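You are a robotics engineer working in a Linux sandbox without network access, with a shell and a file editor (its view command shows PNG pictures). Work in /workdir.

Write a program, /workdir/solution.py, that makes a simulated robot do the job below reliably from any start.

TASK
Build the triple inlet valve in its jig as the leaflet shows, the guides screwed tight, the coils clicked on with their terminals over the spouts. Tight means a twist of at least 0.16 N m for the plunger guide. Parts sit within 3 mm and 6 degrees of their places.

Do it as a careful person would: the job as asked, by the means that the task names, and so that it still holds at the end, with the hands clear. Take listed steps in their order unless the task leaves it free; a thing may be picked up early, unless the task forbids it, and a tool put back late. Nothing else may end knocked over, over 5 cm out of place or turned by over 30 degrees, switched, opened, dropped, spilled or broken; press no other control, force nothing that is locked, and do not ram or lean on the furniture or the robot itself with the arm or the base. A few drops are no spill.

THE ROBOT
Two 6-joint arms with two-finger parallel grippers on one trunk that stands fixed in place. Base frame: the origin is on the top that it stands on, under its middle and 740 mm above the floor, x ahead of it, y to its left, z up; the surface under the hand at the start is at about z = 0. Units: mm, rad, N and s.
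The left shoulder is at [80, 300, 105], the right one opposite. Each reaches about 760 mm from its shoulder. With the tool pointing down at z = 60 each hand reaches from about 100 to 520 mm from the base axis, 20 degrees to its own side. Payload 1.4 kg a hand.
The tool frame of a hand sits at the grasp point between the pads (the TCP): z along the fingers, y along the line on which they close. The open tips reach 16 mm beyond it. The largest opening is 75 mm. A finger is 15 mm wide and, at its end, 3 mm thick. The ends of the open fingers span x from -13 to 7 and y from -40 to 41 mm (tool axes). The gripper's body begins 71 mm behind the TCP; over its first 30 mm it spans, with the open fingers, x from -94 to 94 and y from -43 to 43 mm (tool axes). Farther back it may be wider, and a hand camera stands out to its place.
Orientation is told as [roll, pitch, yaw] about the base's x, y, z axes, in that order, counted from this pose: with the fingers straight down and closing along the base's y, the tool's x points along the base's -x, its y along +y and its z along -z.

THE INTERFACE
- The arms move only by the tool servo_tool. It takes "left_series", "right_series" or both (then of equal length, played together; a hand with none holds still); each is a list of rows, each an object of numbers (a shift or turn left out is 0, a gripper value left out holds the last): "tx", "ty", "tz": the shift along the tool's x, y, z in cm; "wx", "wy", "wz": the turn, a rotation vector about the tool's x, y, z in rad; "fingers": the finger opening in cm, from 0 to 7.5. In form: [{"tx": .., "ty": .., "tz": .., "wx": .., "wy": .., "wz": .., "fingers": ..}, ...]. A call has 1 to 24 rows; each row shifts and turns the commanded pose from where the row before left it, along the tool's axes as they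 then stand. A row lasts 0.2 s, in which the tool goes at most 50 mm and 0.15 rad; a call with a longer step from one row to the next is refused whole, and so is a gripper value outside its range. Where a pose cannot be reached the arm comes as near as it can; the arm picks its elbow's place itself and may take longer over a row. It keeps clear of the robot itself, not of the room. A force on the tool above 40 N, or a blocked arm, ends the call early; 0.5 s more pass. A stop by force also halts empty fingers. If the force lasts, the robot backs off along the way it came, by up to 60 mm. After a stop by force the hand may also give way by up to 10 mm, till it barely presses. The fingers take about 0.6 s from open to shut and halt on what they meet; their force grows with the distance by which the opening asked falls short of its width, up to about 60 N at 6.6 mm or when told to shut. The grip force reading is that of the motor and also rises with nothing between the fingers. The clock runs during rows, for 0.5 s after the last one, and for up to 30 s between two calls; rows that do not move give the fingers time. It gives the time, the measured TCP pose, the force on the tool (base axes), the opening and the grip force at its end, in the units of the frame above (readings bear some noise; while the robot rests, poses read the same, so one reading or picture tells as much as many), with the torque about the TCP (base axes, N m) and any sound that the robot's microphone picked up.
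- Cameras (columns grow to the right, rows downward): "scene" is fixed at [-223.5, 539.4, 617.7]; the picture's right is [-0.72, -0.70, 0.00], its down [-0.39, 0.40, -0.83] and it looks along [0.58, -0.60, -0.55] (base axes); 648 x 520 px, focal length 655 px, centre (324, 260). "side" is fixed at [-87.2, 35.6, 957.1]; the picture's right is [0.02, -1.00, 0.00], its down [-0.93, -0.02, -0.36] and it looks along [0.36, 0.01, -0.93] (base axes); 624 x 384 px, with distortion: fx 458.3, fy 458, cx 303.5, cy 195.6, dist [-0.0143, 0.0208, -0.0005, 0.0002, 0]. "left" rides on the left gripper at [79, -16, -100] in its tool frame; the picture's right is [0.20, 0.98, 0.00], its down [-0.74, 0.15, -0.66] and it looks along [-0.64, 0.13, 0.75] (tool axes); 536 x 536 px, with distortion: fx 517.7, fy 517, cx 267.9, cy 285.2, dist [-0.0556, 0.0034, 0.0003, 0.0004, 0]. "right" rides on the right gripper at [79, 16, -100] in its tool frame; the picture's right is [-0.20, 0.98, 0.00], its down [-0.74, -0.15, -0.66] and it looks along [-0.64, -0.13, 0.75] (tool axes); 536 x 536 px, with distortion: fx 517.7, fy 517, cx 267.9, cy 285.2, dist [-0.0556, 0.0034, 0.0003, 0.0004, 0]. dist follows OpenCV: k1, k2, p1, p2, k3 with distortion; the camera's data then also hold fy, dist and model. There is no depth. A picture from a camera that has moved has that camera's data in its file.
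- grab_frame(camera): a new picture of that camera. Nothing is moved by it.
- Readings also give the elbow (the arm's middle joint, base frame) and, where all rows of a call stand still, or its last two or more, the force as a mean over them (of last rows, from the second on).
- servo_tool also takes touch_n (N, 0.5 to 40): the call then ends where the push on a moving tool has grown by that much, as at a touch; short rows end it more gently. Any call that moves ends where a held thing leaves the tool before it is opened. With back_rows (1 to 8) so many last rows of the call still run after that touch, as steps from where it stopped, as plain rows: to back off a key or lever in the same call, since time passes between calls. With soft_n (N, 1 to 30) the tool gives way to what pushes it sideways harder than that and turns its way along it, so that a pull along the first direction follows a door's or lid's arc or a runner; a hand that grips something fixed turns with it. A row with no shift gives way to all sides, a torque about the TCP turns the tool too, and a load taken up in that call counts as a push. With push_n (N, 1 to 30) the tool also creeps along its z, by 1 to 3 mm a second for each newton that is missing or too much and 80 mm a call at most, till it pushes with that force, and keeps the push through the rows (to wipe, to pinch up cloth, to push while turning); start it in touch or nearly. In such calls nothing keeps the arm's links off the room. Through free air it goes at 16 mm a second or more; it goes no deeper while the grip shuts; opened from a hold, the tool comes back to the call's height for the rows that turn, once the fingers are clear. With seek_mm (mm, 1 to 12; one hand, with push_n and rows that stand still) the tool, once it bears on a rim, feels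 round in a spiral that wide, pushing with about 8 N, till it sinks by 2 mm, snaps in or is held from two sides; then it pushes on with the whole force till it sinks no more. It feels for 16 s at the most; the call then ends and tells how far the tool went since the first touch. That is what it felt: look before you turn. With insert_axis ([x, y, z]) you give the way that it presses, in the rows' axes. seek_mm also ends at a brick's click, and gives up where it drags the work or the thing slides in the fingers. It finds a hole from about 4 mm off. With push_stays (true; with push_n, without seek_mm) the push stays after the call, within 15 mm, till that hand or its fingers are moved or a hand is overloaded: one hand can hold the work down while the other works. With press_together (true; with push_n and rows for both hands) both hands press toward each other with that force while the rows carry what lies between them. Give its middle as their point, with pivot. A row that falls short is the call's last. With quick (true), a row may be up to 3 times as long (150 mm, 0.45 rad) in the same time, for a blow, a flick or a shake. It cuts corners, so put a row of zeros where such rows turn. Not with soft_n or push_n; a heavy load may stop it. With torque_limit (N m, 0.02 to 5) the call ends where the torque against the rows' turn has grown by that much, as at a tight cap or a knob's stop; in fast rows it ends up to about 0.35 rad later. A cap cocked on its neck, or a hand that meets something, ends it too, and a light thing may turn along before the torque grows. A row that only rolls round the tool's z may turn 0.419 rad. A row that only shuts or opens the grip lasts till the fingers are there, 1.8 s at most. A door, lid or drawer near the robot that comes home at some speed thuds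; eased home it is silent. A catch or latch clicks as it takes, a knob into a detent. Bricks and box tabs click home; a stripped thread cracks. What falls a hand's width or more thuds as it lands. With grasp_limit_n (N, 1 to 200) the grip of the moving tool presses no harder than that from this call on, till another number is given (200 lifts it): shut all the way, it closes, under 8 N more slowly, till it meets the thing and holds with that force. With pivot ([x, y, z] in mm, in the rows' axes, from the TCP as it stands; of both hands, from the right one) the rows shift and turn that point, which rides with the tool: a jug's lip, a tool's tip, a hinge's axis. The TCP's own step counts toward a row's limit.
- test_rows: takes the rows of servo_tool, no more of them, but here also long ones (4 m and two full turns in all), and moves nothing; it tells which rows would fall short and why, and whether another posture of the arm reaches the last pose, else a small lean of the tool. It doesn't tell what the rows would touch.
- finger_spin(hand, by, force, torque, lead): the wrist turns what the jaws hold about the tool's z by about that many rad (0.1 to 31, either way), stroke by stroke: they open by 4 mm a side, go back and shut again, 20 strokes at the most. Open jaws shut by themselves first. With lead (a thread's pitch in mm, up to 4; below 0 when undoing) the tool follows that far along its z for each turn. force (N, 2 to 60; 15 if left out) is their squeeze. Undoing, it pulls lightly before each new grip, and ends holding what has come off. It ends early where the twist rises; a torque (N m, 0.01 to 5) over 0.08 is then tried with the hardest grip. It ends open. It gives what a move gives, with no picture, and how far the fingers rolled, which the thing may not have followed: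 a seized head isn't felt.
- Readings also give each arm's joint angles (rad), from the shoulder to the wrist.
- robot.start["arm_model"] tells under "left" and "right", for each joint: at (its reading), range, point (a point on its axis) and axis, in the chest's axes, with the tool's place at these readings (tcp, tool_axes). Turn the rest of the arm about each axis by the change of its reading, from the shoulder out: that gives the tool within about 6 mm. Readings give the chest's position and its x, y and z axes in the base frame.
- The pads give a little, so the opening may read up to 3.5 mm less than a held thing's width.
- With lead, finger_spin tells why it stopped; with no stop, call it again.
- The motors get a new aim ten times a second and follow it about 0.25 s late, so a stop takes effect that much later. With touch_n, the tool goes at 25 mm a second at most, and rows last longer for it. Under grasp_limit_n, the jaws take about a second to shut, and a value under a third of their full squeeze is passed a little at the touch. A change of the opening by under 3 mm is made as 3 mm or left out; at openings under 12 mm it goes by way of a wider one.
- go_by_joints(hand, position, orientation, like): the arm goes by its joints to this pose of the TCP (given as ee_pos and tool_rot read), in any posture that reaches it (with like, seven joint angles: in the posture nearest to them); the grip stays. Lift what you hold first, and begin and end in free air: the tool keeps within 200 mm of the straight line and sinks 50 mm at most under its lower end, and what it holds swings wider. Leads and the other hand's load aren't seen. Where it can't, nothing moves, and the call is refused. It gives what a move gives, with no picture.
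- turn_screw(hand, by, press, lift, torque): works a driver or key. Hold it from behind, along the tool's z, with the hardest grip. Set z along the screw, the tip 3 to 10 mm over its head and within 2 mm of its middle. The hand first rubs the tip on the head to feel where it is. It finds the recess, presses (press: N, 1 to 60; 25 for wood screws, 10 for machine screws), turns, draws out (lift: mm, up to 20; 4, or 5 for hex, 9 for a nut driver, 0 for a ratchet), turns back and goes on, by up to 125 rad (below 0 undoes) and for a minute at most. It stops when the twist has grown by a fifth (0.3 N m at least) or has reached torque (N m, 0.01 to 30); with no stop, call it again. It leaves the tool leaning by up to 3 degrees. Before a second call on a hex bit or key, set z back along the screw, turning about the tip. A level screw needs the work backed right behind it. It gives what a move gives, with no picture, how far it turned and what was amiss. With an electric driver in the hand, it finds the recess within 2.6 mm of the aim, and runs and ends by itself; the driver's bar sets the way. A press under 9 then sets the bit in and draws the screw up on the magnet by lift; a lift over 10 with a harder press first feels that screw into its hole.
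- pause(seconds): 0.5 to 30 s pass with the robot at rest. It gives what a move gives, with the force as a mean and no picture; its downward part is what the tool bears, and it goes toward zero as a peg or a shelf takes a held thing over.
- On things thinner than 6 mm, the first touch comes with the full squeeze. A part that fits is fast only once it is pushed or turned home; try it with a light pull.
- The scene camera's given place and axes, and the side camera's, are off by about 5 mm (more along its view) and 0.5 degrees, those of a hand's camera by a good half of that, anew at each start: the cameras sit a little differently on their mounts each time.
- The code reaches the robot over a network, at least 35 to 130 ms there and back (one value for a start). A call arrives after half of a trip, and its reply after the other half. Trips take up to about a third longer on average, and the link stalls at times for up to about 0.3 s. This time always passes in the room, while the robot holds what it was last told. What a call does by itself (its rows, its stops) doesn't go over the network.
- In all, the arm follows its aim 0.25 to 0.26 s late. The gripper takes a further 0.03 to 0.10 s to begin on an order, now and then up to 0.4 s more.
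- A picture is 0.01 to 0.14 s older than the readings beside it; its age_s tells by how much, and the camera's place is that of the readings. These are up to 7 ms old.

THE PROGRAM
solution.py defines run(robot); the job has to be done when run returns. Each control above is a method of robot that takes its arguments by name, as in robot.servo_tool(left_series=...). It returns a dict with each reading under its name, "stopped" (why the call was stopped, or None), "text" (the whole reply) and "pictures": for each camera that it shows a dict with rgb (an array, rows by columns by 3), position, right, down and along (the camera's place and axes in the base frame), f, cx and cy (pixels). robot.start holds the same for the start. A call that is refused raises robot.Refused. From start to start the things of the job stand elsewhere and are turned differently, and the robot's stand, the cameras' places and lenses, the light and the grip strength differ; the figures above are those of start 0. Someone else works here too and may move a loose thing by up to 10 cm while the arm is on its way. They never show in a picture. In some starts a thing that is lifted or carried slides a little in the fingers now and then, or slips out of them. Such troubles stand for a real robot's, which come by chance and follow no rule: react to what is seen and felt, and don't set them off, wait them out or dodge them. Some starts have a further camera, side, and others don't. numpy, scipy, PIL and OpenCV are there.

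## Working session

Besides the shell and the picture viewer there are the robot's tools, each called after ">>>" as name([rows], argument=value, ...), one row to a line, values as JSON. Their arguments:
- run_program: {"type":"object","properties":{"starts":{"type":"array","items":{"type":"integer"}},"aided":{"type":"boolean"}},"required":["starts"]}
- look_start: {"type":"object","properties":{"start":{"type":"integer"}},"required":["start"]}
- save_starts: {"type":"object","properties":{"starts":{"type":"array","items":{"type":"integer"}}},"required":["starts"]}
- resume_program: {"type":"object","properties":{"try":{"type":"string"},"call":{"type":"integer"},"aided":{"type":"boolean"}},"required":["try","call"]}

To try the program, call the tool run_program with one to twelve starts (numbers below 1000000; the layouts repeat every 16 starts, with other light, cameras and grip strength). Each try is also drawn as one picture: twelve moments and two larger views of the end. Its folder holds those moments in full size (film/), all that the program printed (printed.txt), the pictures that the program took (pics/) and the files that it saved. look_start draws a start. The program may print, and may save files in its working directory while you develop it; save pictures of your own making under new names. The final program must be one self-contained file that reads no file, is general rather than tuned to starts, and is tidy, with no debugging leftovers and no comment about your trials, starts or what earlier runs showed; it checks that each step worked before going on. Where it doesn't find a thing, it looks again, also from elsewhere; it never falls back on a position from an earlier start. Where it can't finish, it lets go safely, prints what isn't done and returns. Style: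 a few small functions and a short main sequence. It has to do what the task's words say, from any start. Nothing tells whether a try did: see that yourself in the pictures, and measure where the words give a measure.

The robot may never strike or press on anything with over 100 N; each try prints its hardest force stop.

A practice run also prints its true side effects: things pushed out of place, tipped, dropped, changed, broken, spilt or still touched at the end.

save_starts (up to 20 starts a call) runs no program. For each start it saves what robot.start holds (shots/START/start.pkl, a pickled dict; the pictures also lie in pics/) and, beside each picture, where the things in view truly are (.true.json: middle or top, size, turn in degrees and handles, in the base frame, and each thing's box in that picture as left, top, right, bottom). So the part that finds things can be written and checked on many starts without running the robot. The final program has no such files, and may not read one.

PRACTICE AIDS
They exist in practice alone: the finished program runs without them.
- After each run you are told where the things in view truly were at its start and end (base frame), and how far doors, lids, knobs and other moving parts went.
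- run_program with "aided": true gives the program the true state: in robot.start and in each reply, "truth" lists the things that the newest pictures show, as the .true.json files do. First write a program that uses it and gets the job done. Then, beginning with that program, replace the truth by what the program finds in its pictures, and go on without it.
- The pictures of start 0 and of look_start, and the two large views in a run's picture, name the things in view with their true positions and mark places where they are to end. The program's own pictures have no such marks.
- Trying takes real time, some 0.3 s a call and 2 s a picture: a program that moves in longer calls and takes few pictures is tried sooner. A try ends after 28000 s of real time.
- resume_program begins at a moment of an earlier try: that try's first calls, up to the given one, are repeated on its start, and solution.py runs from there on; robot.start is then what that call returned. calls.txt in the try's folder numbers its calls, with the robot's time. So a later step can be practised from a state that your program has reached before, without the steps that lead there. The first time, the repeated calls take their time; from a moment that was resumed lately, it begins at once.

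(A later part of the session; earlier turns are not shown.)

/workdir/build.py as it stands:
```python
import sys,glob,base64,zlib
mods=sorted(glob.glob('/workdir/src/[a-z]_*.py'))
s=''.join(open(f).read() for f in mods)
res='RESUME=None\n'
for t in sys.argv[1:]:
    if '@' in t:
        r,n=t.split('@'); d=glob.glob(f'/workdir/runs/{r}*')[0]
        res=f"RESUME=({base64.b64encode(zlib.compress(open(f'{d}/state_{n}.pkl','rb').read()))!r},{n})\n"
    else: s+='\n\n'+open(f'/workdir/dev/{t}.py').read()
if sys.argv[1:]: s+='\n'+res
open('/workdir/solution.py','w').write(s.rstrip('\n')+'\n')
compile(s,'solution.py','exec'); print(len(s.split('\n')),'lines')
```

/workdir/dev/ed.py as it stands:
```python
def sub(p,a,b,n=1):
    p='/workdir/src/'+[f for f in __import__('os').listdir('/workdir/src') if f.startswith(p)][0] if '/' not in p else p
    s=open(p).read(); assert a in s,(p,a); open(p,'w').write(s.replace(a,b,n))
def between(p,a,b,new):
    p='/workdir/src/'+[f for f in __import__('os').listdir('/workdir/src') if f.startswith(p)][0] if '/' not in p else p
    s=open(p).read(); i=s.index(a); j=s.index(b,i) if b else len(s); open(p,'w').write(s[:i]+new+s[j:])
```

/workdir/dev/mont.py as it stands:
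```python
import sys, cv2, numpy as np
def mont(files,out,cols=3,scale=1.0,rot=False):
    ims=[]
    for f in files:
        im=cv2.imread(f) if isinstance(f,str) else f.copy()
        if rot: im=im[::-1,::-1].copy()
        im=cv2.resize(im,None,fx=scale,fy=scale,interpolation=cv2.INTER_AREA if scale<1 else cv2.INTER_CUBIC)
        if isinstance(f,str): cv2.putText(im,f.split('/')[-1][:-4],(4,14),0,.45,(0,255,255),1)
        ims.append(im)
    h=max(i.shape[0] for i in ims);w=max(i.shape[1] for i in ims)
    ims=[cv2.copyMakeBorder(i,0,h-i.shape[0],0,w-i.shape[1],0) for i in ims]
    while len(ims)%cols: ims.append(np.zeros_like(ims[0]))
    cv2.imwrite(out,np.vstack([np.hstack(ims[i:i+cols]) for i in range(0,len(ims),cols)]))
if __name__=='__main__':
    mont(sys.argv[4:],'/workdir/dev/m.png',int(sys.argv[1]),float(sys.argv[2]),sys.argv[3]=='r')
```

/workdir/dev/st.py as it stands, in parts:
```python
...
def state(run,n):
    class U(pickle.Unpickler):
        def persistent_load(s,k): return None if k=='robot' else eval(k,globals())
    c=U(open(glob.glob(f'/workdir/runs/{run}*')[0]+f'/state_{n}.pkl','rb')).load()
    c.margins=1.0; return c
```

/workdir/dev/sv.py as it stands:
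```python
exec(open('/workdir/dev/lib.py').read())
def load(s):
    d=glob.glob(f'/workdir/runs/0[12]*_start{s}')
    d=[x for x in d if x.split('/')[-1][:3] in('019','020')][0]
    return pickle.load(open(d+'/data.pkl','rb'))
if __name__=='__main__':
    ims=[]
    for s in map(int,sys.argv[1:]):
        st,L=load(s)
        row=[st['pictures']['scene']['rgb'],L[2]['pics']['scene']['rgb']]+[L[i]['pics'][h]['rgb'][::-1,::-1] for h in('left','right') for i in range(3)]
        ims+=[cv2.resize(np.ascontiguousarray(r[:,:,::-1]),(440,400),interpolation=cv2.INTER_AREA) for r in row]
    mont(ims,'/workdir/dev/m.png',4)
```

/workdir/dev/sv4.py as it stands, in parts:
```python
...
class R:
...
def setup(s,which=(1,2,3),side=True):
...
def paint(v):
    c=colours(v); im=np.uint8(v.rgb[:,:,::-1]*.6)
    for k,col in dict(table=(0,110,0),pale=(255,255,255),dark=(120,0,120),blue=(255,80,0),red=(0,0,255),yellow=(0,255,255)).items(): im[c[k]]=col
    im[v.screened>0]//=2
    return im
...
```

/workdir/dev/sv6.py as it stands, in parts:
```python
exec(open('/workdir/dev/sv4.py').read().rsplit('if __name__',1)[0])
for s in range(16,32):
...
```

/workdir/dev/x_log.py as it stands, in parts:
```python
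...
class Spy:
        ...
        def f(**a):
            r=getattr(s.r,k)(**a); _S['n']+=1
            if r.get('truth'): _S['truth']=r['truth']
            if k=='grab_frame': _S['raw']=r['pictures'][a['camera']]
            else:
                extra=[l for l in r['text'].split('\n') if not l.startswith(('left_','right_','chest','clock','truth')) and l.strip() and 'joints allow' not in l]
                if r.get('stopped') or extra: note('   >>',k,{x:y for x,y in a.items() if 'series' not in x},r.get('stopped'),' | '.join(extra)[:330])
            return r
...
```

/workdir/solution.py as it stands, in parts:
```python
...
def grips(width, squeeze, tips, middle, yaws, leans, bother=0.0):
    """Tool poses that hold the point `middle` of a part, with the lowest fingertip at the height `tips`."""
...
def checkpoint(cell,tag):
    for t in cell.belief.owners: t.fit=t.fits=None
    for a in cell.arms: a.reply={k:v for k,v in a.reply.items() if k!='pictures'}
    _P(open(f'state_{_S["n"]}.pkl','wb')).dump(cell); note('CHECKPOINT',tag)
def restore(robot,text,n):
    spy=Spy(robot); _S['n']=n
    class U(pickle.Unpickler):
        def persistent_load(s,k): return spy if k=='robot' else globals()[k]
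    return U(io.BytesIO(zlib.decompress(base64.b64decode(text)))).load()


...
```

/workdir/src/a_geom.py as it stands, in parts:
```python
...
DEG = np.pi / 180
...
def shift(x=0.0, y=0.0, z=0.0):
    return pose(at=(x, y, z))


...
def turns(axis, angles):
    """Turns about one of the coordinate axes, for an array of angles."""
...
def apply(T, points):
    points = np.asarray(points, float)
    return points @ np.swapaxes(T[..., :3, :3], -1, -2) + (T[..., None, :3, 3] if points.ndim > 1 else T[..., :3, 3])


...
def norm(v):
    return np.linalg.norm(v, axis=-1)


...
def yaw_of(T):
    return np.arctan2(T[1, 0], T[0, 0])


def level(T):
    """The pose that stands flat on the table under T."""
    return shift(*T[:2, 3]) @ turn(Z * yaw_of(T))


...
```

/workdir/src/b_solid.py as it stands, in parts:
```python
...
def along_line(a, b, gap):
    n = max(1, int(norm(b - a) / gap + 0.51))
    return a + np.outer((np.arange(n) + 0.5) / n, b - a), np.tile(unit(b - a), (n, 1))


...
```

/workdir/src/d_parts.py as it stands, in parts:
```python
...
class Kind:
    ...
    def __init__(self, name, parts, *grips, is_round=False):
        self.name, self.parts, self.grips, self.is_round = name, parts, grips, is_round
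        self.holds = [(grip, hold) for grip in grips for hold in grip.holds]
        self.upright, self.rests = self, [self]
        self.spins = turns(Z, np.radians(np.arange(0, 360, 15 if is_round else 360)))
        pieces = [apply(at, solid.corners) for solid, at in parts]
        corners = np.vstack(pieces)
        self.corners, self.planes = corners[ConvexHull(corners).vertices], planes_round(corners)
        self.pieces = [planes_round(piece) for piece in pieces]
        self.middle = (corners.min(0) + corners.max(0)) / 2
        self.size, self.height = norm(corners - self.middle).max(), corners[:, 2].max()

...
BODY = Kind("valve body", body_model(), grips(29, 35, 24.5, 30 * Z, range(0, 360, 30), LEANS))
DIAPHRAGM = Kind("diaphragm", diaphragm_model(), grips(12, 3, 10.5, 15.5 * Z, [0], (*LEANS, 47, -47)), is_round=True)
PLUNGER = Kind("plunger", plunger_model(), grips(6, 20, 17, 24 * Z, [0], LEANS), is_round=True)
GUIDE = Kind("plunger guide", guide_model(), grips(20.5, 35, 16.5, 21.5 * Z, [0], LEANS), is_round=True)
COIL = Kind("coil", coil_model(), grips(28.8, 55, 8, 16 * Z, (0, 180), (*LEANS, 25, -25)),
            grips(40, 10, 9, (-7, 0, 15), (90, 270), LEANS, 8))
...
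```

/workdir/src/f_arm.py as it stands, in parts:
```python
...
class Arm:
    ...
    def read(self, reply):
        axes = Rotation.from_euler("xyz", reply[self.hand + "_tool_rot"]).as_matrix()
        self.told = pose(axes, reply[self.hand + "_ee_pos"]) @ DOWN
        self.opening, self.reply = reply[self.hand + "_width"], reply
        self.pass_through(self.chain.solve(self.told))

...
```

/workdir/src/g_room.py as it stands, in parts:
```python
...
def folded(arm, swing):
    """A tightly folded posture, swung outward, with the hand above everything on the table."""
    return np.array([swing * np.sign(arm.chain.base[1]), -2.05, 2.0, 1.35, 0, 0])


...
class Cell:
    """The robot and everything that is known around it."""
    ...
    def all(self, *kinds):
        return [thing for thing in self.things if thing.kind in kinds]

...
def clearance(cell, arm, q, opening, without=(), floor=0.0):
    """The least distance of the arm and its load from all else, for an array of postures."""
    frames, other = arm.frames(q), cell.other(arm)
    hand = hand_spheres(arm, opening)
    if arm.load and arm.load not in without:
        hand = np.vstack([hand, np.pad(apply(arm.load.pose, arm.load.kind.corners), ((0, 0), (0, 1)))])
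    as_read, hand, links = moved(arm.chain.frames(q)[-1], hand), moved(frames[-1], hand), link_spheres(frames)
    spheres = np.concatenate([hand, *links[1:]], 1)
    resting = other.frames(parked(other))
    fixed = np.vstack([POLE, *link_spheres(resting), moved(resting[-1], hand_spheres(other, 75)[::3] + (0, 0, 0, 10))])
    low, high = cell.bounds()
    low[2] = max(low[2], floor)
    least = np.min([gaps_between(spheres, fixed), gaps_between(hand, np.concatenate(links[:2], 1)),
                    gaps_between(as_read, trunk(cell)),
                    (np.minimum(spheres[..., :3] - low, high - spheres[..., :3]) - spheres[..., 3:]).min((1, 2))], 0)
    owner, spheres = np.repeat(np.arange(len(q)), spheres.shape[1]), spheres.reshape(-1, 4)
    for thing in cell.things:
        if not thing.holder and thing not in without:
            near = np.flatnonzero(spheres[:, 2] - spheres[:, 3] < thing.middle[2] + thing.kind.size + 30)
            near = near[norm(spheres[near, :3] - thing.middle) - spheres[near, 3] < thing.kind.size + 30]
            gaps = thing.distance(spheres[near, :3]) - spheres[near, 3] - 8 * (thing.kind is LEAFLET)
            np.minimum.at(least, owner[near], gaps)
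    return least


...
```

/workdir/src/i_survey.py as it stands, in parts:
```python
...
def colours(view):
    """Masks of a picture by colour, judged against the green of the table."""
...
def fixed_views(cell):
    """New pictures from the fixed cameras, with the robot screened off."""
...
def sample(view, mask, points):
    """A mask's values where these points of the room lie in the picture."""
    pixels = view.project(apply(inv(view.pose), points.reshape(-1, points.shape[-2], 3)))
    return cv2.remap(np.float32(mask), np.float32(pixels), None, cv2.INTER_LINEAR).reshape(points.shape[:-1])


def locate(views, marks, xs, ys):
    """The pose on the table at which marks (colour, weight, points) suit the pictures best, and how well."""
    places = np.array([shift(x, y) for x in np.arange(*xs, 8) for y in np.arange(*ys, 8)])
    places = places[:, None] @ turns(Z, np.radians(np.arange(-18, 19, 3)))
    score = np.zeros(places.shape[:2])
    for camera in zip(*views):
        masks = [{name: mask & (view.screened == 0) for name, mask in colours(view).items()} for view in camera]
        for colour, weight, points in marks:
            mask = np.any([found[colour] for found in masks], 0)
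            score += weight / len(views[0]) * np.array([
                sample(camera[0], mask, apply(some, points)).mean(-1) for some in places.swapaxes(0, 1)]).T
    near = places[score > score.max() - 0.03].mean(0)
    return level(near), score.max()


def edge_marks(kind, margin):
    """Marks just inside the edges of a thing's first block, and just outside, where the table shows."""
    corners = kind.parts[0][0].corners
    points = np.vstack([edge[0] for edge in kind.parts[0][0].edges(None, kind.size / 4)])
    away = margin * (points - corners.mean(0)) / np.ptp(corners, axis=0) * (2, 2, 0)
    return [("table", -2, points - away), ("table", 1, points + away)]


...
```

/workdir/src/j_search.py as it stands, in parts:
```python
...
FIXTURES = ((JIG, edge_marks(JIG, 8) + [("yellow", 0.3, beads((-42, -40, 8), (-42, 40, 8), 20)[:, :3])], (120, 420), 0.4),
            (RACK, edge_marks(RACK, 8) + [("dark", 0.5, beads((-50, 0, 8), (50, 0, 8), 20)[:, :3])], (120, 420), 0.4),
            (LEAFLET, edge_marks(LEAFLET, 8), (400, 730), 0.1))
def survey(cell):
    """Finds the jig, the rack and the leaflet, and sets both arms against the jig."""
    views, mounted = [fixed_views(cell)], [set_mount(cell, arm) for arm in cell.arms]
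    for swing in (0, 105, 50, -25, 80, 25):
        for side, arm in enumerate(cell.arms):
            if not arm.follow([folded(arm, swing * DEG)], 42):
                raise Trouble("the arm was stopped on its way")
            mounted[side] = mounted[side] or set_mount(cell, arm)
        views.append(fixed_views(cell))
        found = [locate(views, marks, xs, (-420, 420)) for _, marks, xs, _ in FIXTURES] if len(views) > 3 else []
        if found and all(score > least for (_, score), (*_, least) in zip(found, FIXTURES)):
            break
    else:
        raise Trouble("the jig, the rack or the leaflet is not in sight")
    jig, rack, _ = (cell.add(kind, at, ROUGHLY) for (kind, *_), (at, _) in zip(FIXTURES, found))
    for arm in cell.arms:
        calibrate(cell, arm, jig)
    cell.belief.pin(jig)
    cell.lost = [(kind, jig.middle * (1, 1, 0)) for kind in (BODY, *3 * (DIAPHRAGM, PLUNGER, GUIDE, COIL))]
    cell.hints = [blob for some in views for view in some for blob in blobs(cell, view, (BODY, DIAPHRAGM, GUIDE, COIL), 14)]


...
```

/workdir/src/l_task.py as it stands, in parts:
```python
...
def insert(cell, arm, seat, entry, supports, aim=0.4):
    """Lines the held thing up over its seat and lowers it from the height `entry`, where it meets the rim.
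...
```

```bash
cd /workdir && cat dev/sv4.py; ls runs/029_start72/pics | grep -c png;  python3 -c "
import sys; sys.path.insert(0,'dev')
from mont import mont
import inspect; print(inspect.getsource(mont))"; sed -n 70,163p runs/029_start52/log.txt | cut -c1-150 | grep -v 'see jig\|see rack\|see leaf' | head -70
```

```text
exec(open('/workdir/dev/sv.py').read().split("if __name__")[0])
class R:
    def __init__(s,st): s.start=st
    def grab_frame(s,camera): return dict(pictures=s.pics)
def setup(s,which=(1,2,3),side=True):
    st,L=load(s); st=dict(st); st['pictures']={k:v for k,v in st['pictures'].items() if side or k!='side'}
    r=R(st); cell=Cell(r); r.pics=st['pictures']; V=[fixed_views(cell)]
    for i in which:
        for a,q,m in zip(cell.arms,L[i]['q'],L[i]['mount']): a.q=q; a.mount=m
        r.pics=L[i]['pics']; V.append(fixed_views(cell))
    T={}
    for l in L:
        for t in l['truth']: T[(t['name'],*t['centre'])]=t
    return cell,V,list(T.values()),L
def paint(v):
    c=colours(v); im=np.uint8(v.rgb[:,:,::-1]*.6)
    for k,col in dict(table=(0,110,0),pale=(255,255,255),dark=(120,0,120),blue=(255,80,0),red=(0,0,255),yellow=(0,255,255)).items(): im[c[k]]=col
    im[v.screened>0]//=2
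    return im
if __name__=='__main__':
    ims=[]
    for s in map(int,sys.argv[1:]):
        cell,V,T,L=setup(s)
        a=cell.arms[s%2]; a.q=L[0]['q'][s%2]; h=View(L[0]['pics'][a.hand]); h.pose=a.tool@a.mount; h.screened=covered(h,robot_hulls(cell,a))
        ims+=[paint(V[0][0]),paint(V[1][1]),paint(h)[::-1,::-1]]
    mont(ims,'/workdir/dev/m.png',3)
20
def mont(files,out,cols=3,scale=1.0,rot=False):
    ims=[]
    for f in files:
        im=cv2.imread(f) if isinstance(f,str) else f.copy()
        if rot: im=im[::-1,::-1].copy()
        im=cv2.resize(im,None,fx=scale,fy=scale,interpolation=cv2.INTER_AREA if scale<1 else cv2.INTER_CUBIC)
        if isinstance(f,str): cv2.putText(im,f.split('/')[-1][:-4],(4,14),0,.45,(0,255,255),1)
        ims.append(im)
    h=max(i.shape[0] for i in ims);w=max(i.shape[1] for i in ims)
    ims=[cv2.copyMakeBorder(i,0,h-i.shape[0],0,w-i.shape[1],0) for i in ims]
    while len(ims)%cols: ims.append(np.zeros_like(ims[0]))
    cv2.imwrite(out,np.vstack([np.hstack(ims[i:i+cols]) for i in range(0,len(ims),cols)]))

[  61   157s]    identify coil [ 234. -120.    0.] False 2.0s ['0.33@0:15', '0.32@0:-66', '0.31@0:-167', '0.29@0:-76', '0.29@0:-178', '0.29@0:-172', '
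[  61   160s]      see plunger g ok s=0.69  (-0.0 0.0 -0.4 0.0 -0.1 -0.0)
[  61   160s]    identify plunger guide [ 228. -186.    0.] True 2.9s ['0.69@1:-47', '0.30@1:176', '0.27@1:171', '0.26@1:-172', '0.19@1:131']
[  61   160s]   search_at
[  63   164s]      see diaphragm ok s=0.67  (0.2 -0.7 2.7 0.0 -0.0 0.0)
[  63   164s]    identify diaphragm [  84. -111.    0.] True 0.5s ['0.66@0:0']
[  63   165s]   search_at
[  67   172s]      see diaphragm ok s=0.68  (-0.5 0.9 2.2 0.1 -0.0 0.0)
[  67   172s]    identify diaphragm [303. 147.   0.] True 0.4s ['0.68@0:0']
[  67   173s]   search_at
[  70   182s]      see valve bod ok s=0.71  (0.1 0.0 0.5 -0.1 0.4 -0.0)
[  70   182s]    identify valve body [219. -90.   0.] True 2.7s ['0.71@0:-76', '0.52@0:104', '0.30@0:102', '0.29@0:-68', '0.26@0:-87']
[  70   182s]   search_at
[  73   191s]      see plunger g ok s=0.61  (-0.1 -0.1 -0.2 -0.0 -0.2 -0.0)
[  73   191s]    identify plunger guide [  45. -450.    0.] True 1.7s ['0.61@1:-59', '0.33@0:-0', '0.28@1:-46', '0.27@1:127', '0.26@1:-71']
[  73   191s]   search_at
[  79   207s]      see coil ok s=0.77  (0.0 0.1 0.4 -0.1 -0.0 -0.1)
[  79   207s]    identify coil [ 162. -324.    0.] True 1.0s ['0.77@0:25', '0.61@0:-155']
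[  79   207s] take
[  79   207s] fetch valve body@[196. -92.  17.]
[  79   207s]  pick right valve body@[196. -92.  17.]
[  79   207s]   reach_for right valve body@[196. -92.  17.]
[  80   209s]      fingers 44.0 -> 44.0 0.0 crept [ 0.49 -0.48  0.74]
[  84   218s]      see valve bod ok s=0.71  (0.2 0.5 -0.1 0.1 -0.3 0.1)
[  85   219s]      glide [197. -94.  55.] err (0.1 1.6 0.3 0.4 -0.3 -0.0) F [0.7, 0.1, 0.9]
[  86   220s]      see valve bod ok s=0.72  (0.1 0.4 0.2 0.0 -0.2 0.0)
[  87   221s]      glide [198. -93.  41.] err (-1.2 1.4 1.3 0.2 0.0 0.1) F [0.8, 0.4, 1.7]
[  87   221s]   close_on right valve body@[197. -92.  17.]
[  88   222s]      see valve bod ok s=0.69  (-0.6 -0.3 0.2 -0.0 -0.1 0.1)
[  92   225s]      settle (-0.9 1.0 1.3 0.2 -0.0 0.0) -> (-0.3 -0.2 -0.3 -0.1 0.3 -0.4) 4
[  93   227s]      fingers 0 -> 30.4 30.9 crept [-0.    0.02 -0.11]
[  94   229s]     glide [197. -93.  69.] err (-0.9 -0.8 -3.8 -0.5 0.5 0.0) F [-0.9, -0.9, -3.1]
[  95   230s]     see valve bod* ok s=0.66  (-0.0 0.1 0.3 0.2 -0.2 0.2)
[  95   230s] insert right 12
[  98   259s]    see valve bod* ok s=0.64  (-0.1 -0.1 0.0 -0.0 0.1 0.0)
[  99   261s]    glide [ 307. -195.   64.] err (1.1 -0.2 -0.4 0.1 -0.2 0.1) F [0.3, -0.7, 0.8]
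[ 100   262s]    see valve bod* ok s=0.64  (-0.0 -0.0 0.0 -0.0 0.0 0.0)
[ 100   262s]     offset [ 0.92 -0.33 15.52] yaw 0.1
[ 102   265s]    settle (0.9 -0.3 1.0 0.0 -0.1 0.1) -> (0.1 -0.3 -0.6 -0.2 0.2 -0.4) 2
[ 103   265s]    see valve bod* ok s=0.64  (-0.0 -0.0 0.0 -0.0 -0.0 0.0)
[ 103   266s]     offset [ 0.15 -0.23 13.97] yaw -0.4
[ 104   267s]    glide [ 307. -195.   57.] err (0.3 -0.2 0.5 -0.0 -0.1 -0.2) F [1.5, 0.3, 0.0]
[ 104   267s]     offset [ 0.4  -0.18  9.46] yaw -0.2
[ 105   269s]    glide [ 307. -195.   49.] err (1.1 0.3 0.2 -0.1 0.1 -0.1) F [0.4, 0.3, 0.8]
[ 105   269s]     offset [1.05 0.27 1.2 ] yaw -0.1
[ 106   270s]    glide [ 307. -195.   48.] err (1.0 0.3 0.6 -0.0 -0.1 -0.1) F [3.1, 0.6, 0.3]
[ 106   270s]     offset [1.07 0.29 0.62] yaw -0.1
[ 107   271s]    see valve bod* ok s=0.60  (-0.0 -0.0 0.0 -0.1 0.1 -0.0)
[ 107   271s]     offset [0.59 0.2  0.59] yaw -0.2
[ 107   271s] let_go right 28.5
[ 108   273s]    fingers 38 -> 38.3 0.1 crept [-0.8  -0.25  0.37]
[ 109   274s]    glide [ 307. -195.   77.] err (-0.2 0.0 -0.7 -0.1 0.3 0.0) F [0.3, -0.1, -2.2]
[ 109   274s] confirm right valve body@[ 305. -195.   25.]
[ 110   275s]    see valve bod ok s=0.65  (0.6 0.3 0.4 -0.0 -0.1 -0.2)
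[ 110   275s]     offset [0.65 0.4  0.03] yaw -0.1
[ 110   275s] STEP fit_diaphragm (-55.0,)
[ 110   275s] Traceback (most recent call last):
  File "solution.py", line 1850, in run
    else: _run(Spy(robot))
          ~~~~^^^^^^^^^^^^
  File "solution.py", line 1719, in run
    persist(cell, *steps[0][1:])
    ~~~~~~~^^^^^^^^^^^^^^^^^^^^^
  File "solution.py", line 1855, in persist
    cell.stepno=getattr(cell,'stepno',0); r=_p2(cell,action,arguments); cell.stepno+=1; return r
                                            ~~~^^^^^^^^^^^^^^^^^^^^^^^
  File "solution.py", line 1843, in persist
    note('STEP',action.__name__,arguments); _S['cell']=cell; checkpoint(cell,action.__name__); r=_persist(cell,action,arguments); return r
                                                             ~~~~~~~~~~^^^^^^^^^^^^^^^^^^^^^^
  File "solution.py", line 1810, in checkpoint
```

```bash
cd /workdir && python3 - <<'E'
import cv2,numpy as np,glob
fs=['000_scene','000_side','020_scene','021_side']
ims=[cv2.resize(cv2.imread(f'runs/029_start72/pics/{f}.png'),(600,440)) for f in fs]
cv2.imwrite('dev/m.png',np.vstack([np.hstack(ims[:2]),np.hstack(ims[2:])]))
E
```

```text
(no output)
```

View /workdir/dev/m.png

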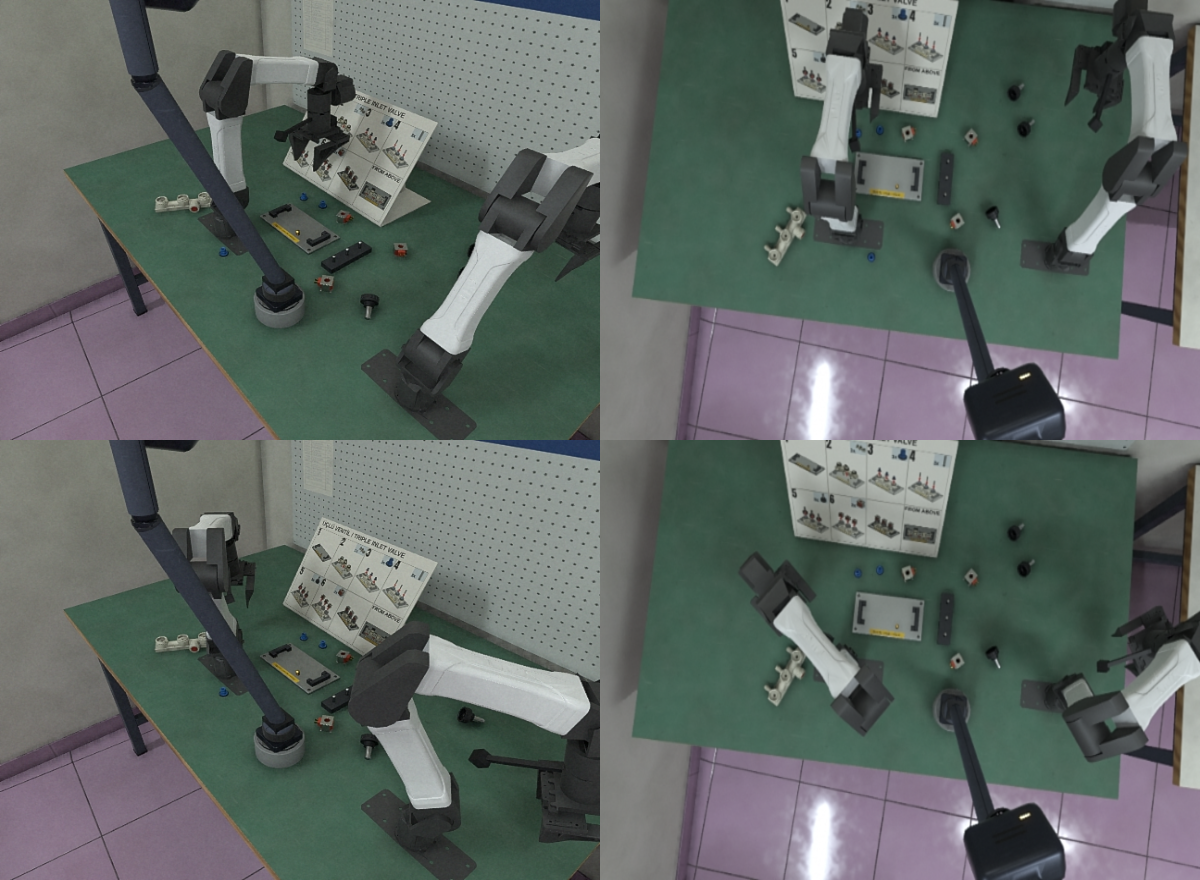

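>>> save_starts(starts=[72])

```text
shots/72: start.pkl, pics/000_scene.true.json, pics/000_right.true.json, pics/000_left.true.json, pics/000_side.true.json
```

```bash
cd /workdir && ls runs/029_start52/film; ls runs/029_start52/o/*.jpg | tail -14; cat runs/029_start72/pics/020_scene.json | head -c 600; cat dev/ov.py
```

```text
00_0s.png
01_10s.png
02_23s.png
03_34s.png
04_51s.png
05_75s.png
06_96s.png
07_120s.png
08_151s.png
09_183s.png
10_217s.png
11_245s.png
runs/029_start52/o/0063.jpg
runs/029_start52/o/0067.jpg
runs/029_start52/o/0070.jpg
runs/029_start52/o/0073.jpg
runs/029_start52/o/0079.jpg
runs/029_start52/o/0084.jpg
runs/029_start52/o/0086.jpg
runs/029_start52/o/0088.jpg
runs/029_start52/o/0095.jpg
runs/029_start52/o/0098.jpg
runs/029_start52/o/0100.jpg
runs/029_start52/o/0103.jpg
runs/029_start52/o/0107.jpg
runs/029_start52/o/0110.jpg
{"position": [-330.8, -501.9, 738.2], "right": [0.7925, -0.6099, 0.0], "down": [-0.3719, -0.4832, -0.7926], "along": [0.4834, 0.6281, -0.6098], "f": 494.6, "cx": 324.0, "cy": 260.0, "age_s": 0.08}import sys,cv2,numpy as np,glob
sys.path.insert(0,'/workdir/dev'); from mont import mont
d=glob.glob(f'/workdir/runs/{sys.argv[1]}*')[0]; crop=int(sys.argv[2]); ims=[]
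for n in sys.argv[3:]:
    im=cv2.imread(f'{d}/o/{int(n):04d}.jpg')
    if crop: im=im[400-crop//2:400+crop//2,402-crop//2:402+crop//2]
    im=cv2.resize(im,(480,480),interpolation=cv2.INTER_AREA); cv2.putText(im,n,(4,16),0,.6,(0,255,255),2); ims.append(im)
mont(ims,'/workdir/dev/m.png',min(4,len(ims)) if len(ims)!=6 else 3)
```

```bash
cd /workdir && cat > dev/sv7.py <<'E'
exec(open('/workdir/dev/sv4.py').read().rsplit('if __name__',1)[0])
def pic(f):
    d=json.load(open(f[:-4]+'.json')); d['rgb']=cv2.imread(f)[:,:,::-1]; return d
def replay(run,s,n=3):
    st=pickle.load(open(f'/workdir/shots/{s}/start.pkl','rb')); r=R(st); cell=Cell(r); d=glob.glob(f'/workdir/runs/{run}*')[0]+'/pics/'
    sc=sorted(glob.glob(d+'*scene.png'))[1:]; sd=sorted(glob.glob(d+'*side.png'))[1:]; V=[]
    for i,sw in enumerate((None,0,105,50,-25,80,25)[:n+1]):
        if sw is not None:
            for a in cell.arms: a.q=folded(a,sw*DEG)
        r.pics={'scene':pic(sc[i]),**({'side':pic(sd[i])} if sd else {})}; V.append(fixed_views(cell))
    return cell,V
if __name__=='__main__':
    cell,V=replay('029_start72',72,6)
    for k,m,xs,l in FIXTURES:
        for VV in (V,[v[:1] for v in V],[v[1:] for v in V]):
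            at,s=locate(VV,m,xs,(-420,420)); print(k.name,at[:2,3],np.degrees(yaw_of(at)).round(),round(s,2))
    mont([paint(V[2][0]),paint(V[2][1])],'/workdir/dev/m.png',2)
E
python3 dev/sv7.py; python3 - <<'E'
import cv2,numpy as np
d='/workdir/runs/029_start52/'
a=[cv2.resize(cv2.imread(d+f),(480,480)) for f in ('o/0061.jpg','o/0095.jpg','o/0098.jpg')]
b=[cv2.resize(cv2.imread(d+'film/'+f),(720,540)) for f in ('10_217s.png','11_245s.png')]
cv2.imwrite('/workdir/dev/m2.png',np.vstack([np.hstack(a),np.hstack(b)]))
E
```

```text
jig [208. 212.] -2.0 0.32
jig [232. 228.] 0.0 0.98
jig [208. 212.] 0.0 1.19
rack [224.  52.] 2.0 0.83
rack [240.  68.] 0.0 1.23
rack [224.  44.] 0.0 1.5
leaflet [493.33 288.  ] -2.0 0.16
leaflet [496. 316.] -2.0 0.26
leaflet [469.33 292.  ] -1.0 0.4
```

View /workdir/dev/m.png

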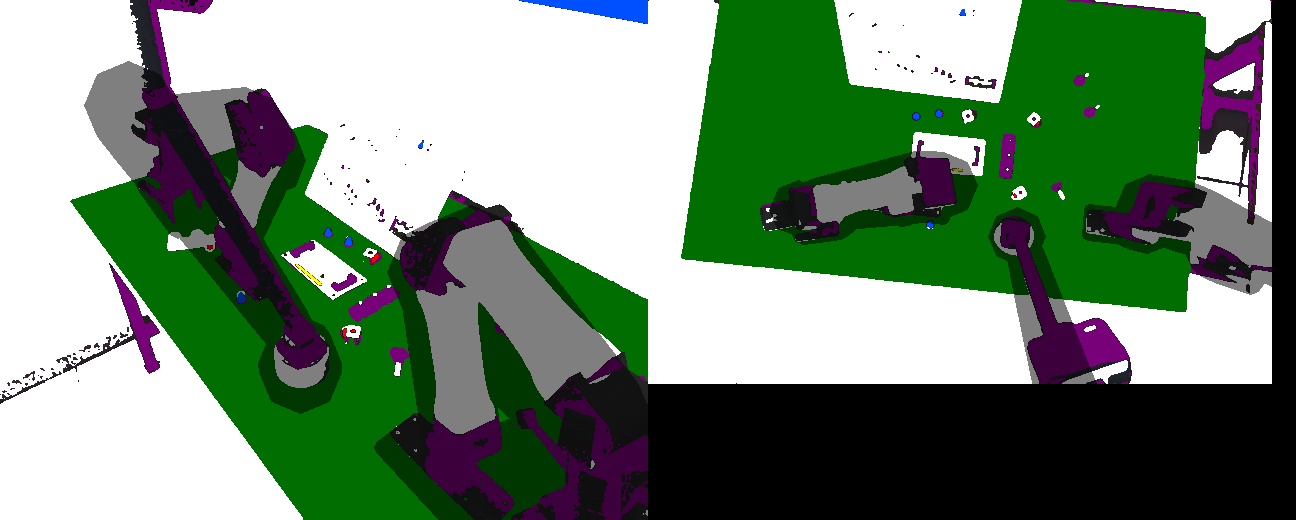

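View /workdir/dev/m2.png

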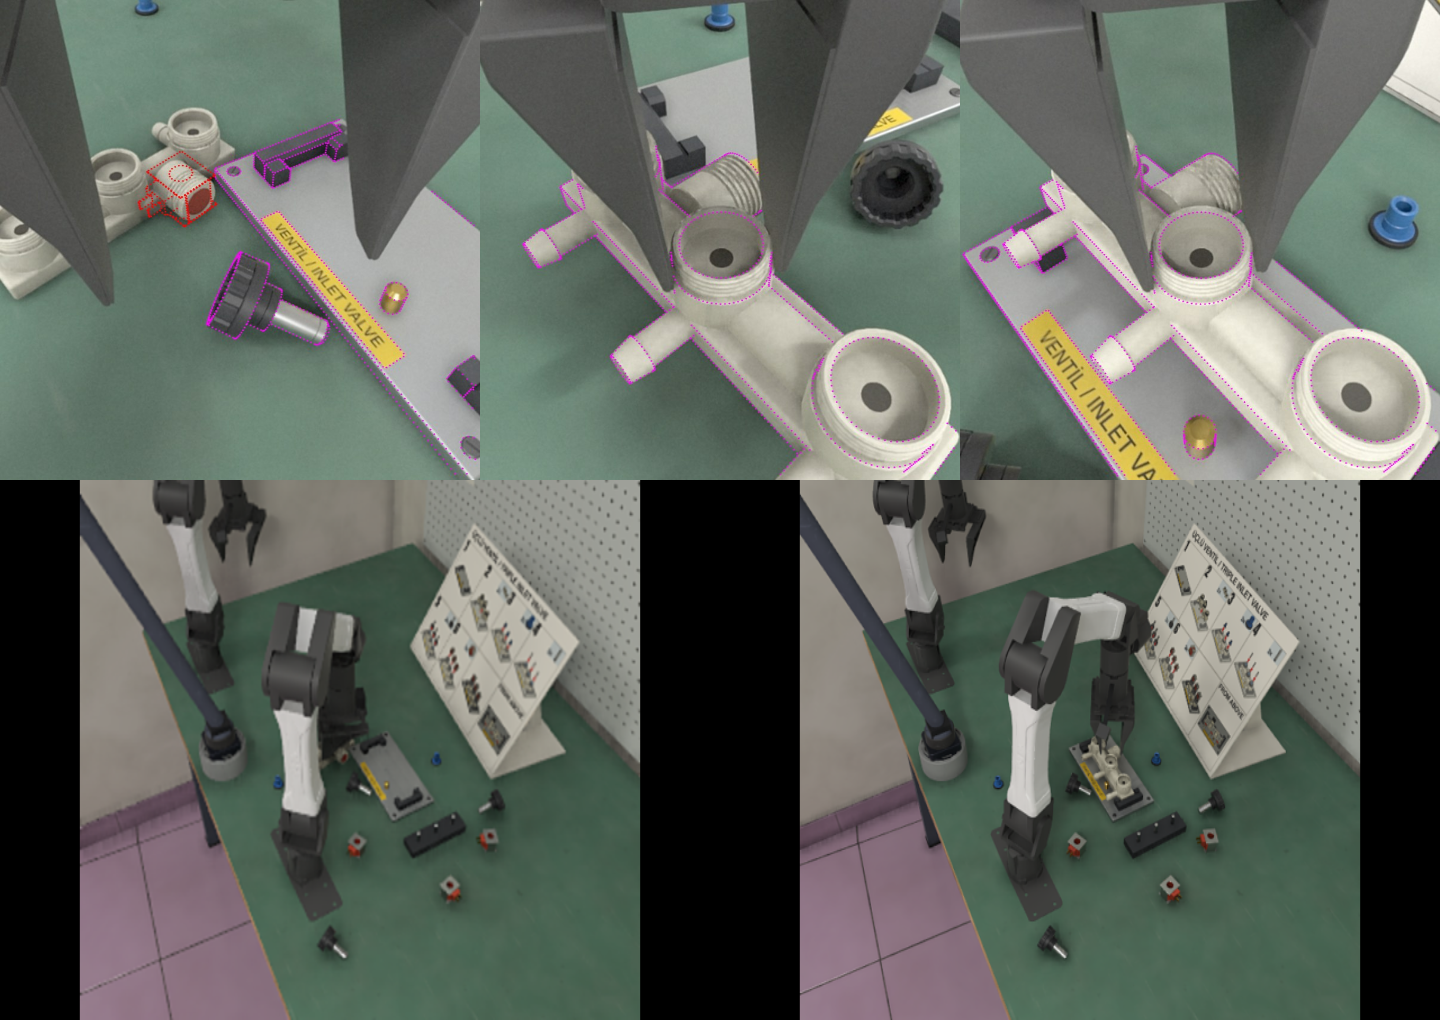

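```bash
cd /workdir && cat > /tmp/e.py <<'E'
exec(open('/workdir/dev/ed.py').read())
between('i_','def locate(','def edge_marks','''def locate(views, marks, xs, ys):
    """How well marks (colour, weight, points) suit one camera's pictures at best, and at which pose on the table."""
    places = np.array([shift(x, y) for x in np.arange(*xs, 8) for y in np.arange(*ys, 8)])
    places = places[:, None] @ turns(Z, np.radians(np.arange(-18, 19, 3)))
    masks = [{name: mask & (view.screened == 0) for name, mask in colours(view).items()} for view in views]
    score = 0
    for colour, weight, points in marks:
        mask = np.any([found[colour] for found in masks], 0)
        score += weight * np.array([sample(views[0], mask, apply(row, points)).mean(-1) for row in places])
    return score.max(), level(places[score > score.max() - 0.03].mean(0))


''')
sub('j_','''        found = [locate(views, marks, xs, (-420, 420)) for _, marks, xs, _ in FIXTURES] if len(views) > 3 else []
        if found and all(score > least for (_, score), (*_, least) in zip(found, FIXTURES)):
            break
''','''        found = [max((locate(camera, marks, xs, (-420, 420)) for camera in zip(*views)), key=first)
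                 for _, marks, xs, _ in FIXTURES if len(views) > 3]
        if found and all(score > least for (score, _), (*_, least) in zip(found, FIXTURES)):
            break
''')
sub('j_','for (kind, *_), (at, _) in zip','for (kind, *_), (_, at) in zip')
sub('d_','''        self.pieces = [''','''        self.skin = np.vstack([self.corners, *(along_line(a, b, 20)[0] for a, b in
                                               itertools.combinations(pieces[0], 2) if norm(a - b) > 100)])
        self.pieces = [''')
sub('g_','apply(arm.load.pose, arm.load.kind.corners)','apply(arm.load.pose, arm.load.kind.skin)')
E
cat dev/ed.py; python3 /tmp/e.py; cat > /tmp/t.py <<'E'
exec(open('/workdir/dev/sv7.py').read().rsplit('if __name__',1)[0])
print([(k.name,len(k.corners),len(k.skin)) for k in (BODY,COIL,GUIDE,PLUNGER,DIAPHRAGM)])
for s in range(16,32):
    cell,V,T,L=setup(s)
    pl=np.mean([t['centre'] for t in T if t['name']=='plunger'],0)[:2]; lf=[t['centre'] for t in T if t['name']=='leaflet'][0][:2]
    o=[]
    for (k,m,xs,_),tr in zip(FIXTURES,(pl+(-10,165),pl,lf)):
        o.append(' '.join(f"{sc:.2f}{(at[:2,3]-tr).round().astype(int)}" for sc,at in (locate(c,m,xs,(-420,420)) for c in zip(*V))))
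    print(s,' | '.join(o))
E
python3 /tmp/t.py
```

```text
def sub(p,a,b,n=1):
    p='/workdir/src/'+[f for f in __import__('os').listdir('/workdir/src') if f.startswith(p)][0] if '/' not in p else p
    s=open(p).read(); assert a in s,(p,a); open(p,'w').write(s.replace(a,b,n))
def between(p,a,b,new):
    p='/workdir/src/'+[f for f in __import__('os').listdir('/workdir/src') if f.startswith(p)][0] if '/' not in p else p
    s=open(p).read(); i=s.index(a); j=s.index(b,i) if b else len(s); open(p,'w').write(s[:i]+new+s[j:])
[('valve body', 66, 194), ('coil', 24, 24), ('plunger guide', 40, 40), ('plunger', 40, 40), ('diaphragm', 40, 40)]
16 1.25[9 2] 1.29[1 2] | 1.30[12  3] 1.50[4 3] | 0.26[11 11] 0.32[-1  7]
17 1.17[ 1 -2] 1.17[1 2] | 1.41[-1 -1] 1.38[4 7] | 0.31[-1  6] 0.38[-1  6]
18 1.24[ 1 -6] 1.19[ 1 -6] | 1.07[-1 -1] 1.44[-1 -1] | 0.25[ -3 -13] 0.30[1 3]
19 1.15[  7 -19] 1.13[-1  0] | 1.13[  5 -19] 1.50[ 0 -3] | 0.27[  9 -14] 0.27[3 2]
20 1.03[ 7 12] 1.03[ 7 -4] | 1.37[5 9] 1.50[ 5 -7] | 0.26[ 4 18] 0.46[ 4 -6]
21 1.23[7 5] 1.29[7 2] | 1.18[11  7] 1.50[ 5 -1] | 0.27[8 1] 0.35[8 4]Traceback (most recent call last):
  File "/tmp/t.py", line 5, in <module>
    pl=np.mean([t['centre'] for t in T if t['name']=='plunger'],0)[:2]; lf=[t['centre'] for t in T if t['name']=='leaflet'][0][:2]
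                                                                           ~~~~~~~~~~~~~~~~~~~~~~~~~~~~~~~~~~~~~~~~~~~~~~~~^^^
IndexError: list index out of range
```

```bash
cd /workdir && python3 build.py x_log x_full && mkdir -p /tmp/sm && cd /tmp/sm && cat > t.py <<'E'
import importlib.util,pickle,base64,zlib
sp=importlib.util.spec_from_file_location('solution','/workdir/solution.py'); m=importlib.util.module_from_spec(sp); sp.loader.exec_module(m)
class R: start={}; Refused=Exception
c=m.restore(R,base64.b64encode(zlib.compress(open('/workdir/runs/029_start52/state_47.pkl','rb').read())),47)
c.arms[0].grip=m.BODY.grips[0]; m.checkpoint(c,'x'); print(open('log.txt').read())
c=m.restore(R,base64.b64encode(zlib.compress(open('state_47.pkl','rb').read())),47); print(c.arms[0].grip is m.BODY.grips[0])
E
python3 t.py
```

```text
1866 lines
[  47     0s] CHECKPOINT x

True
```

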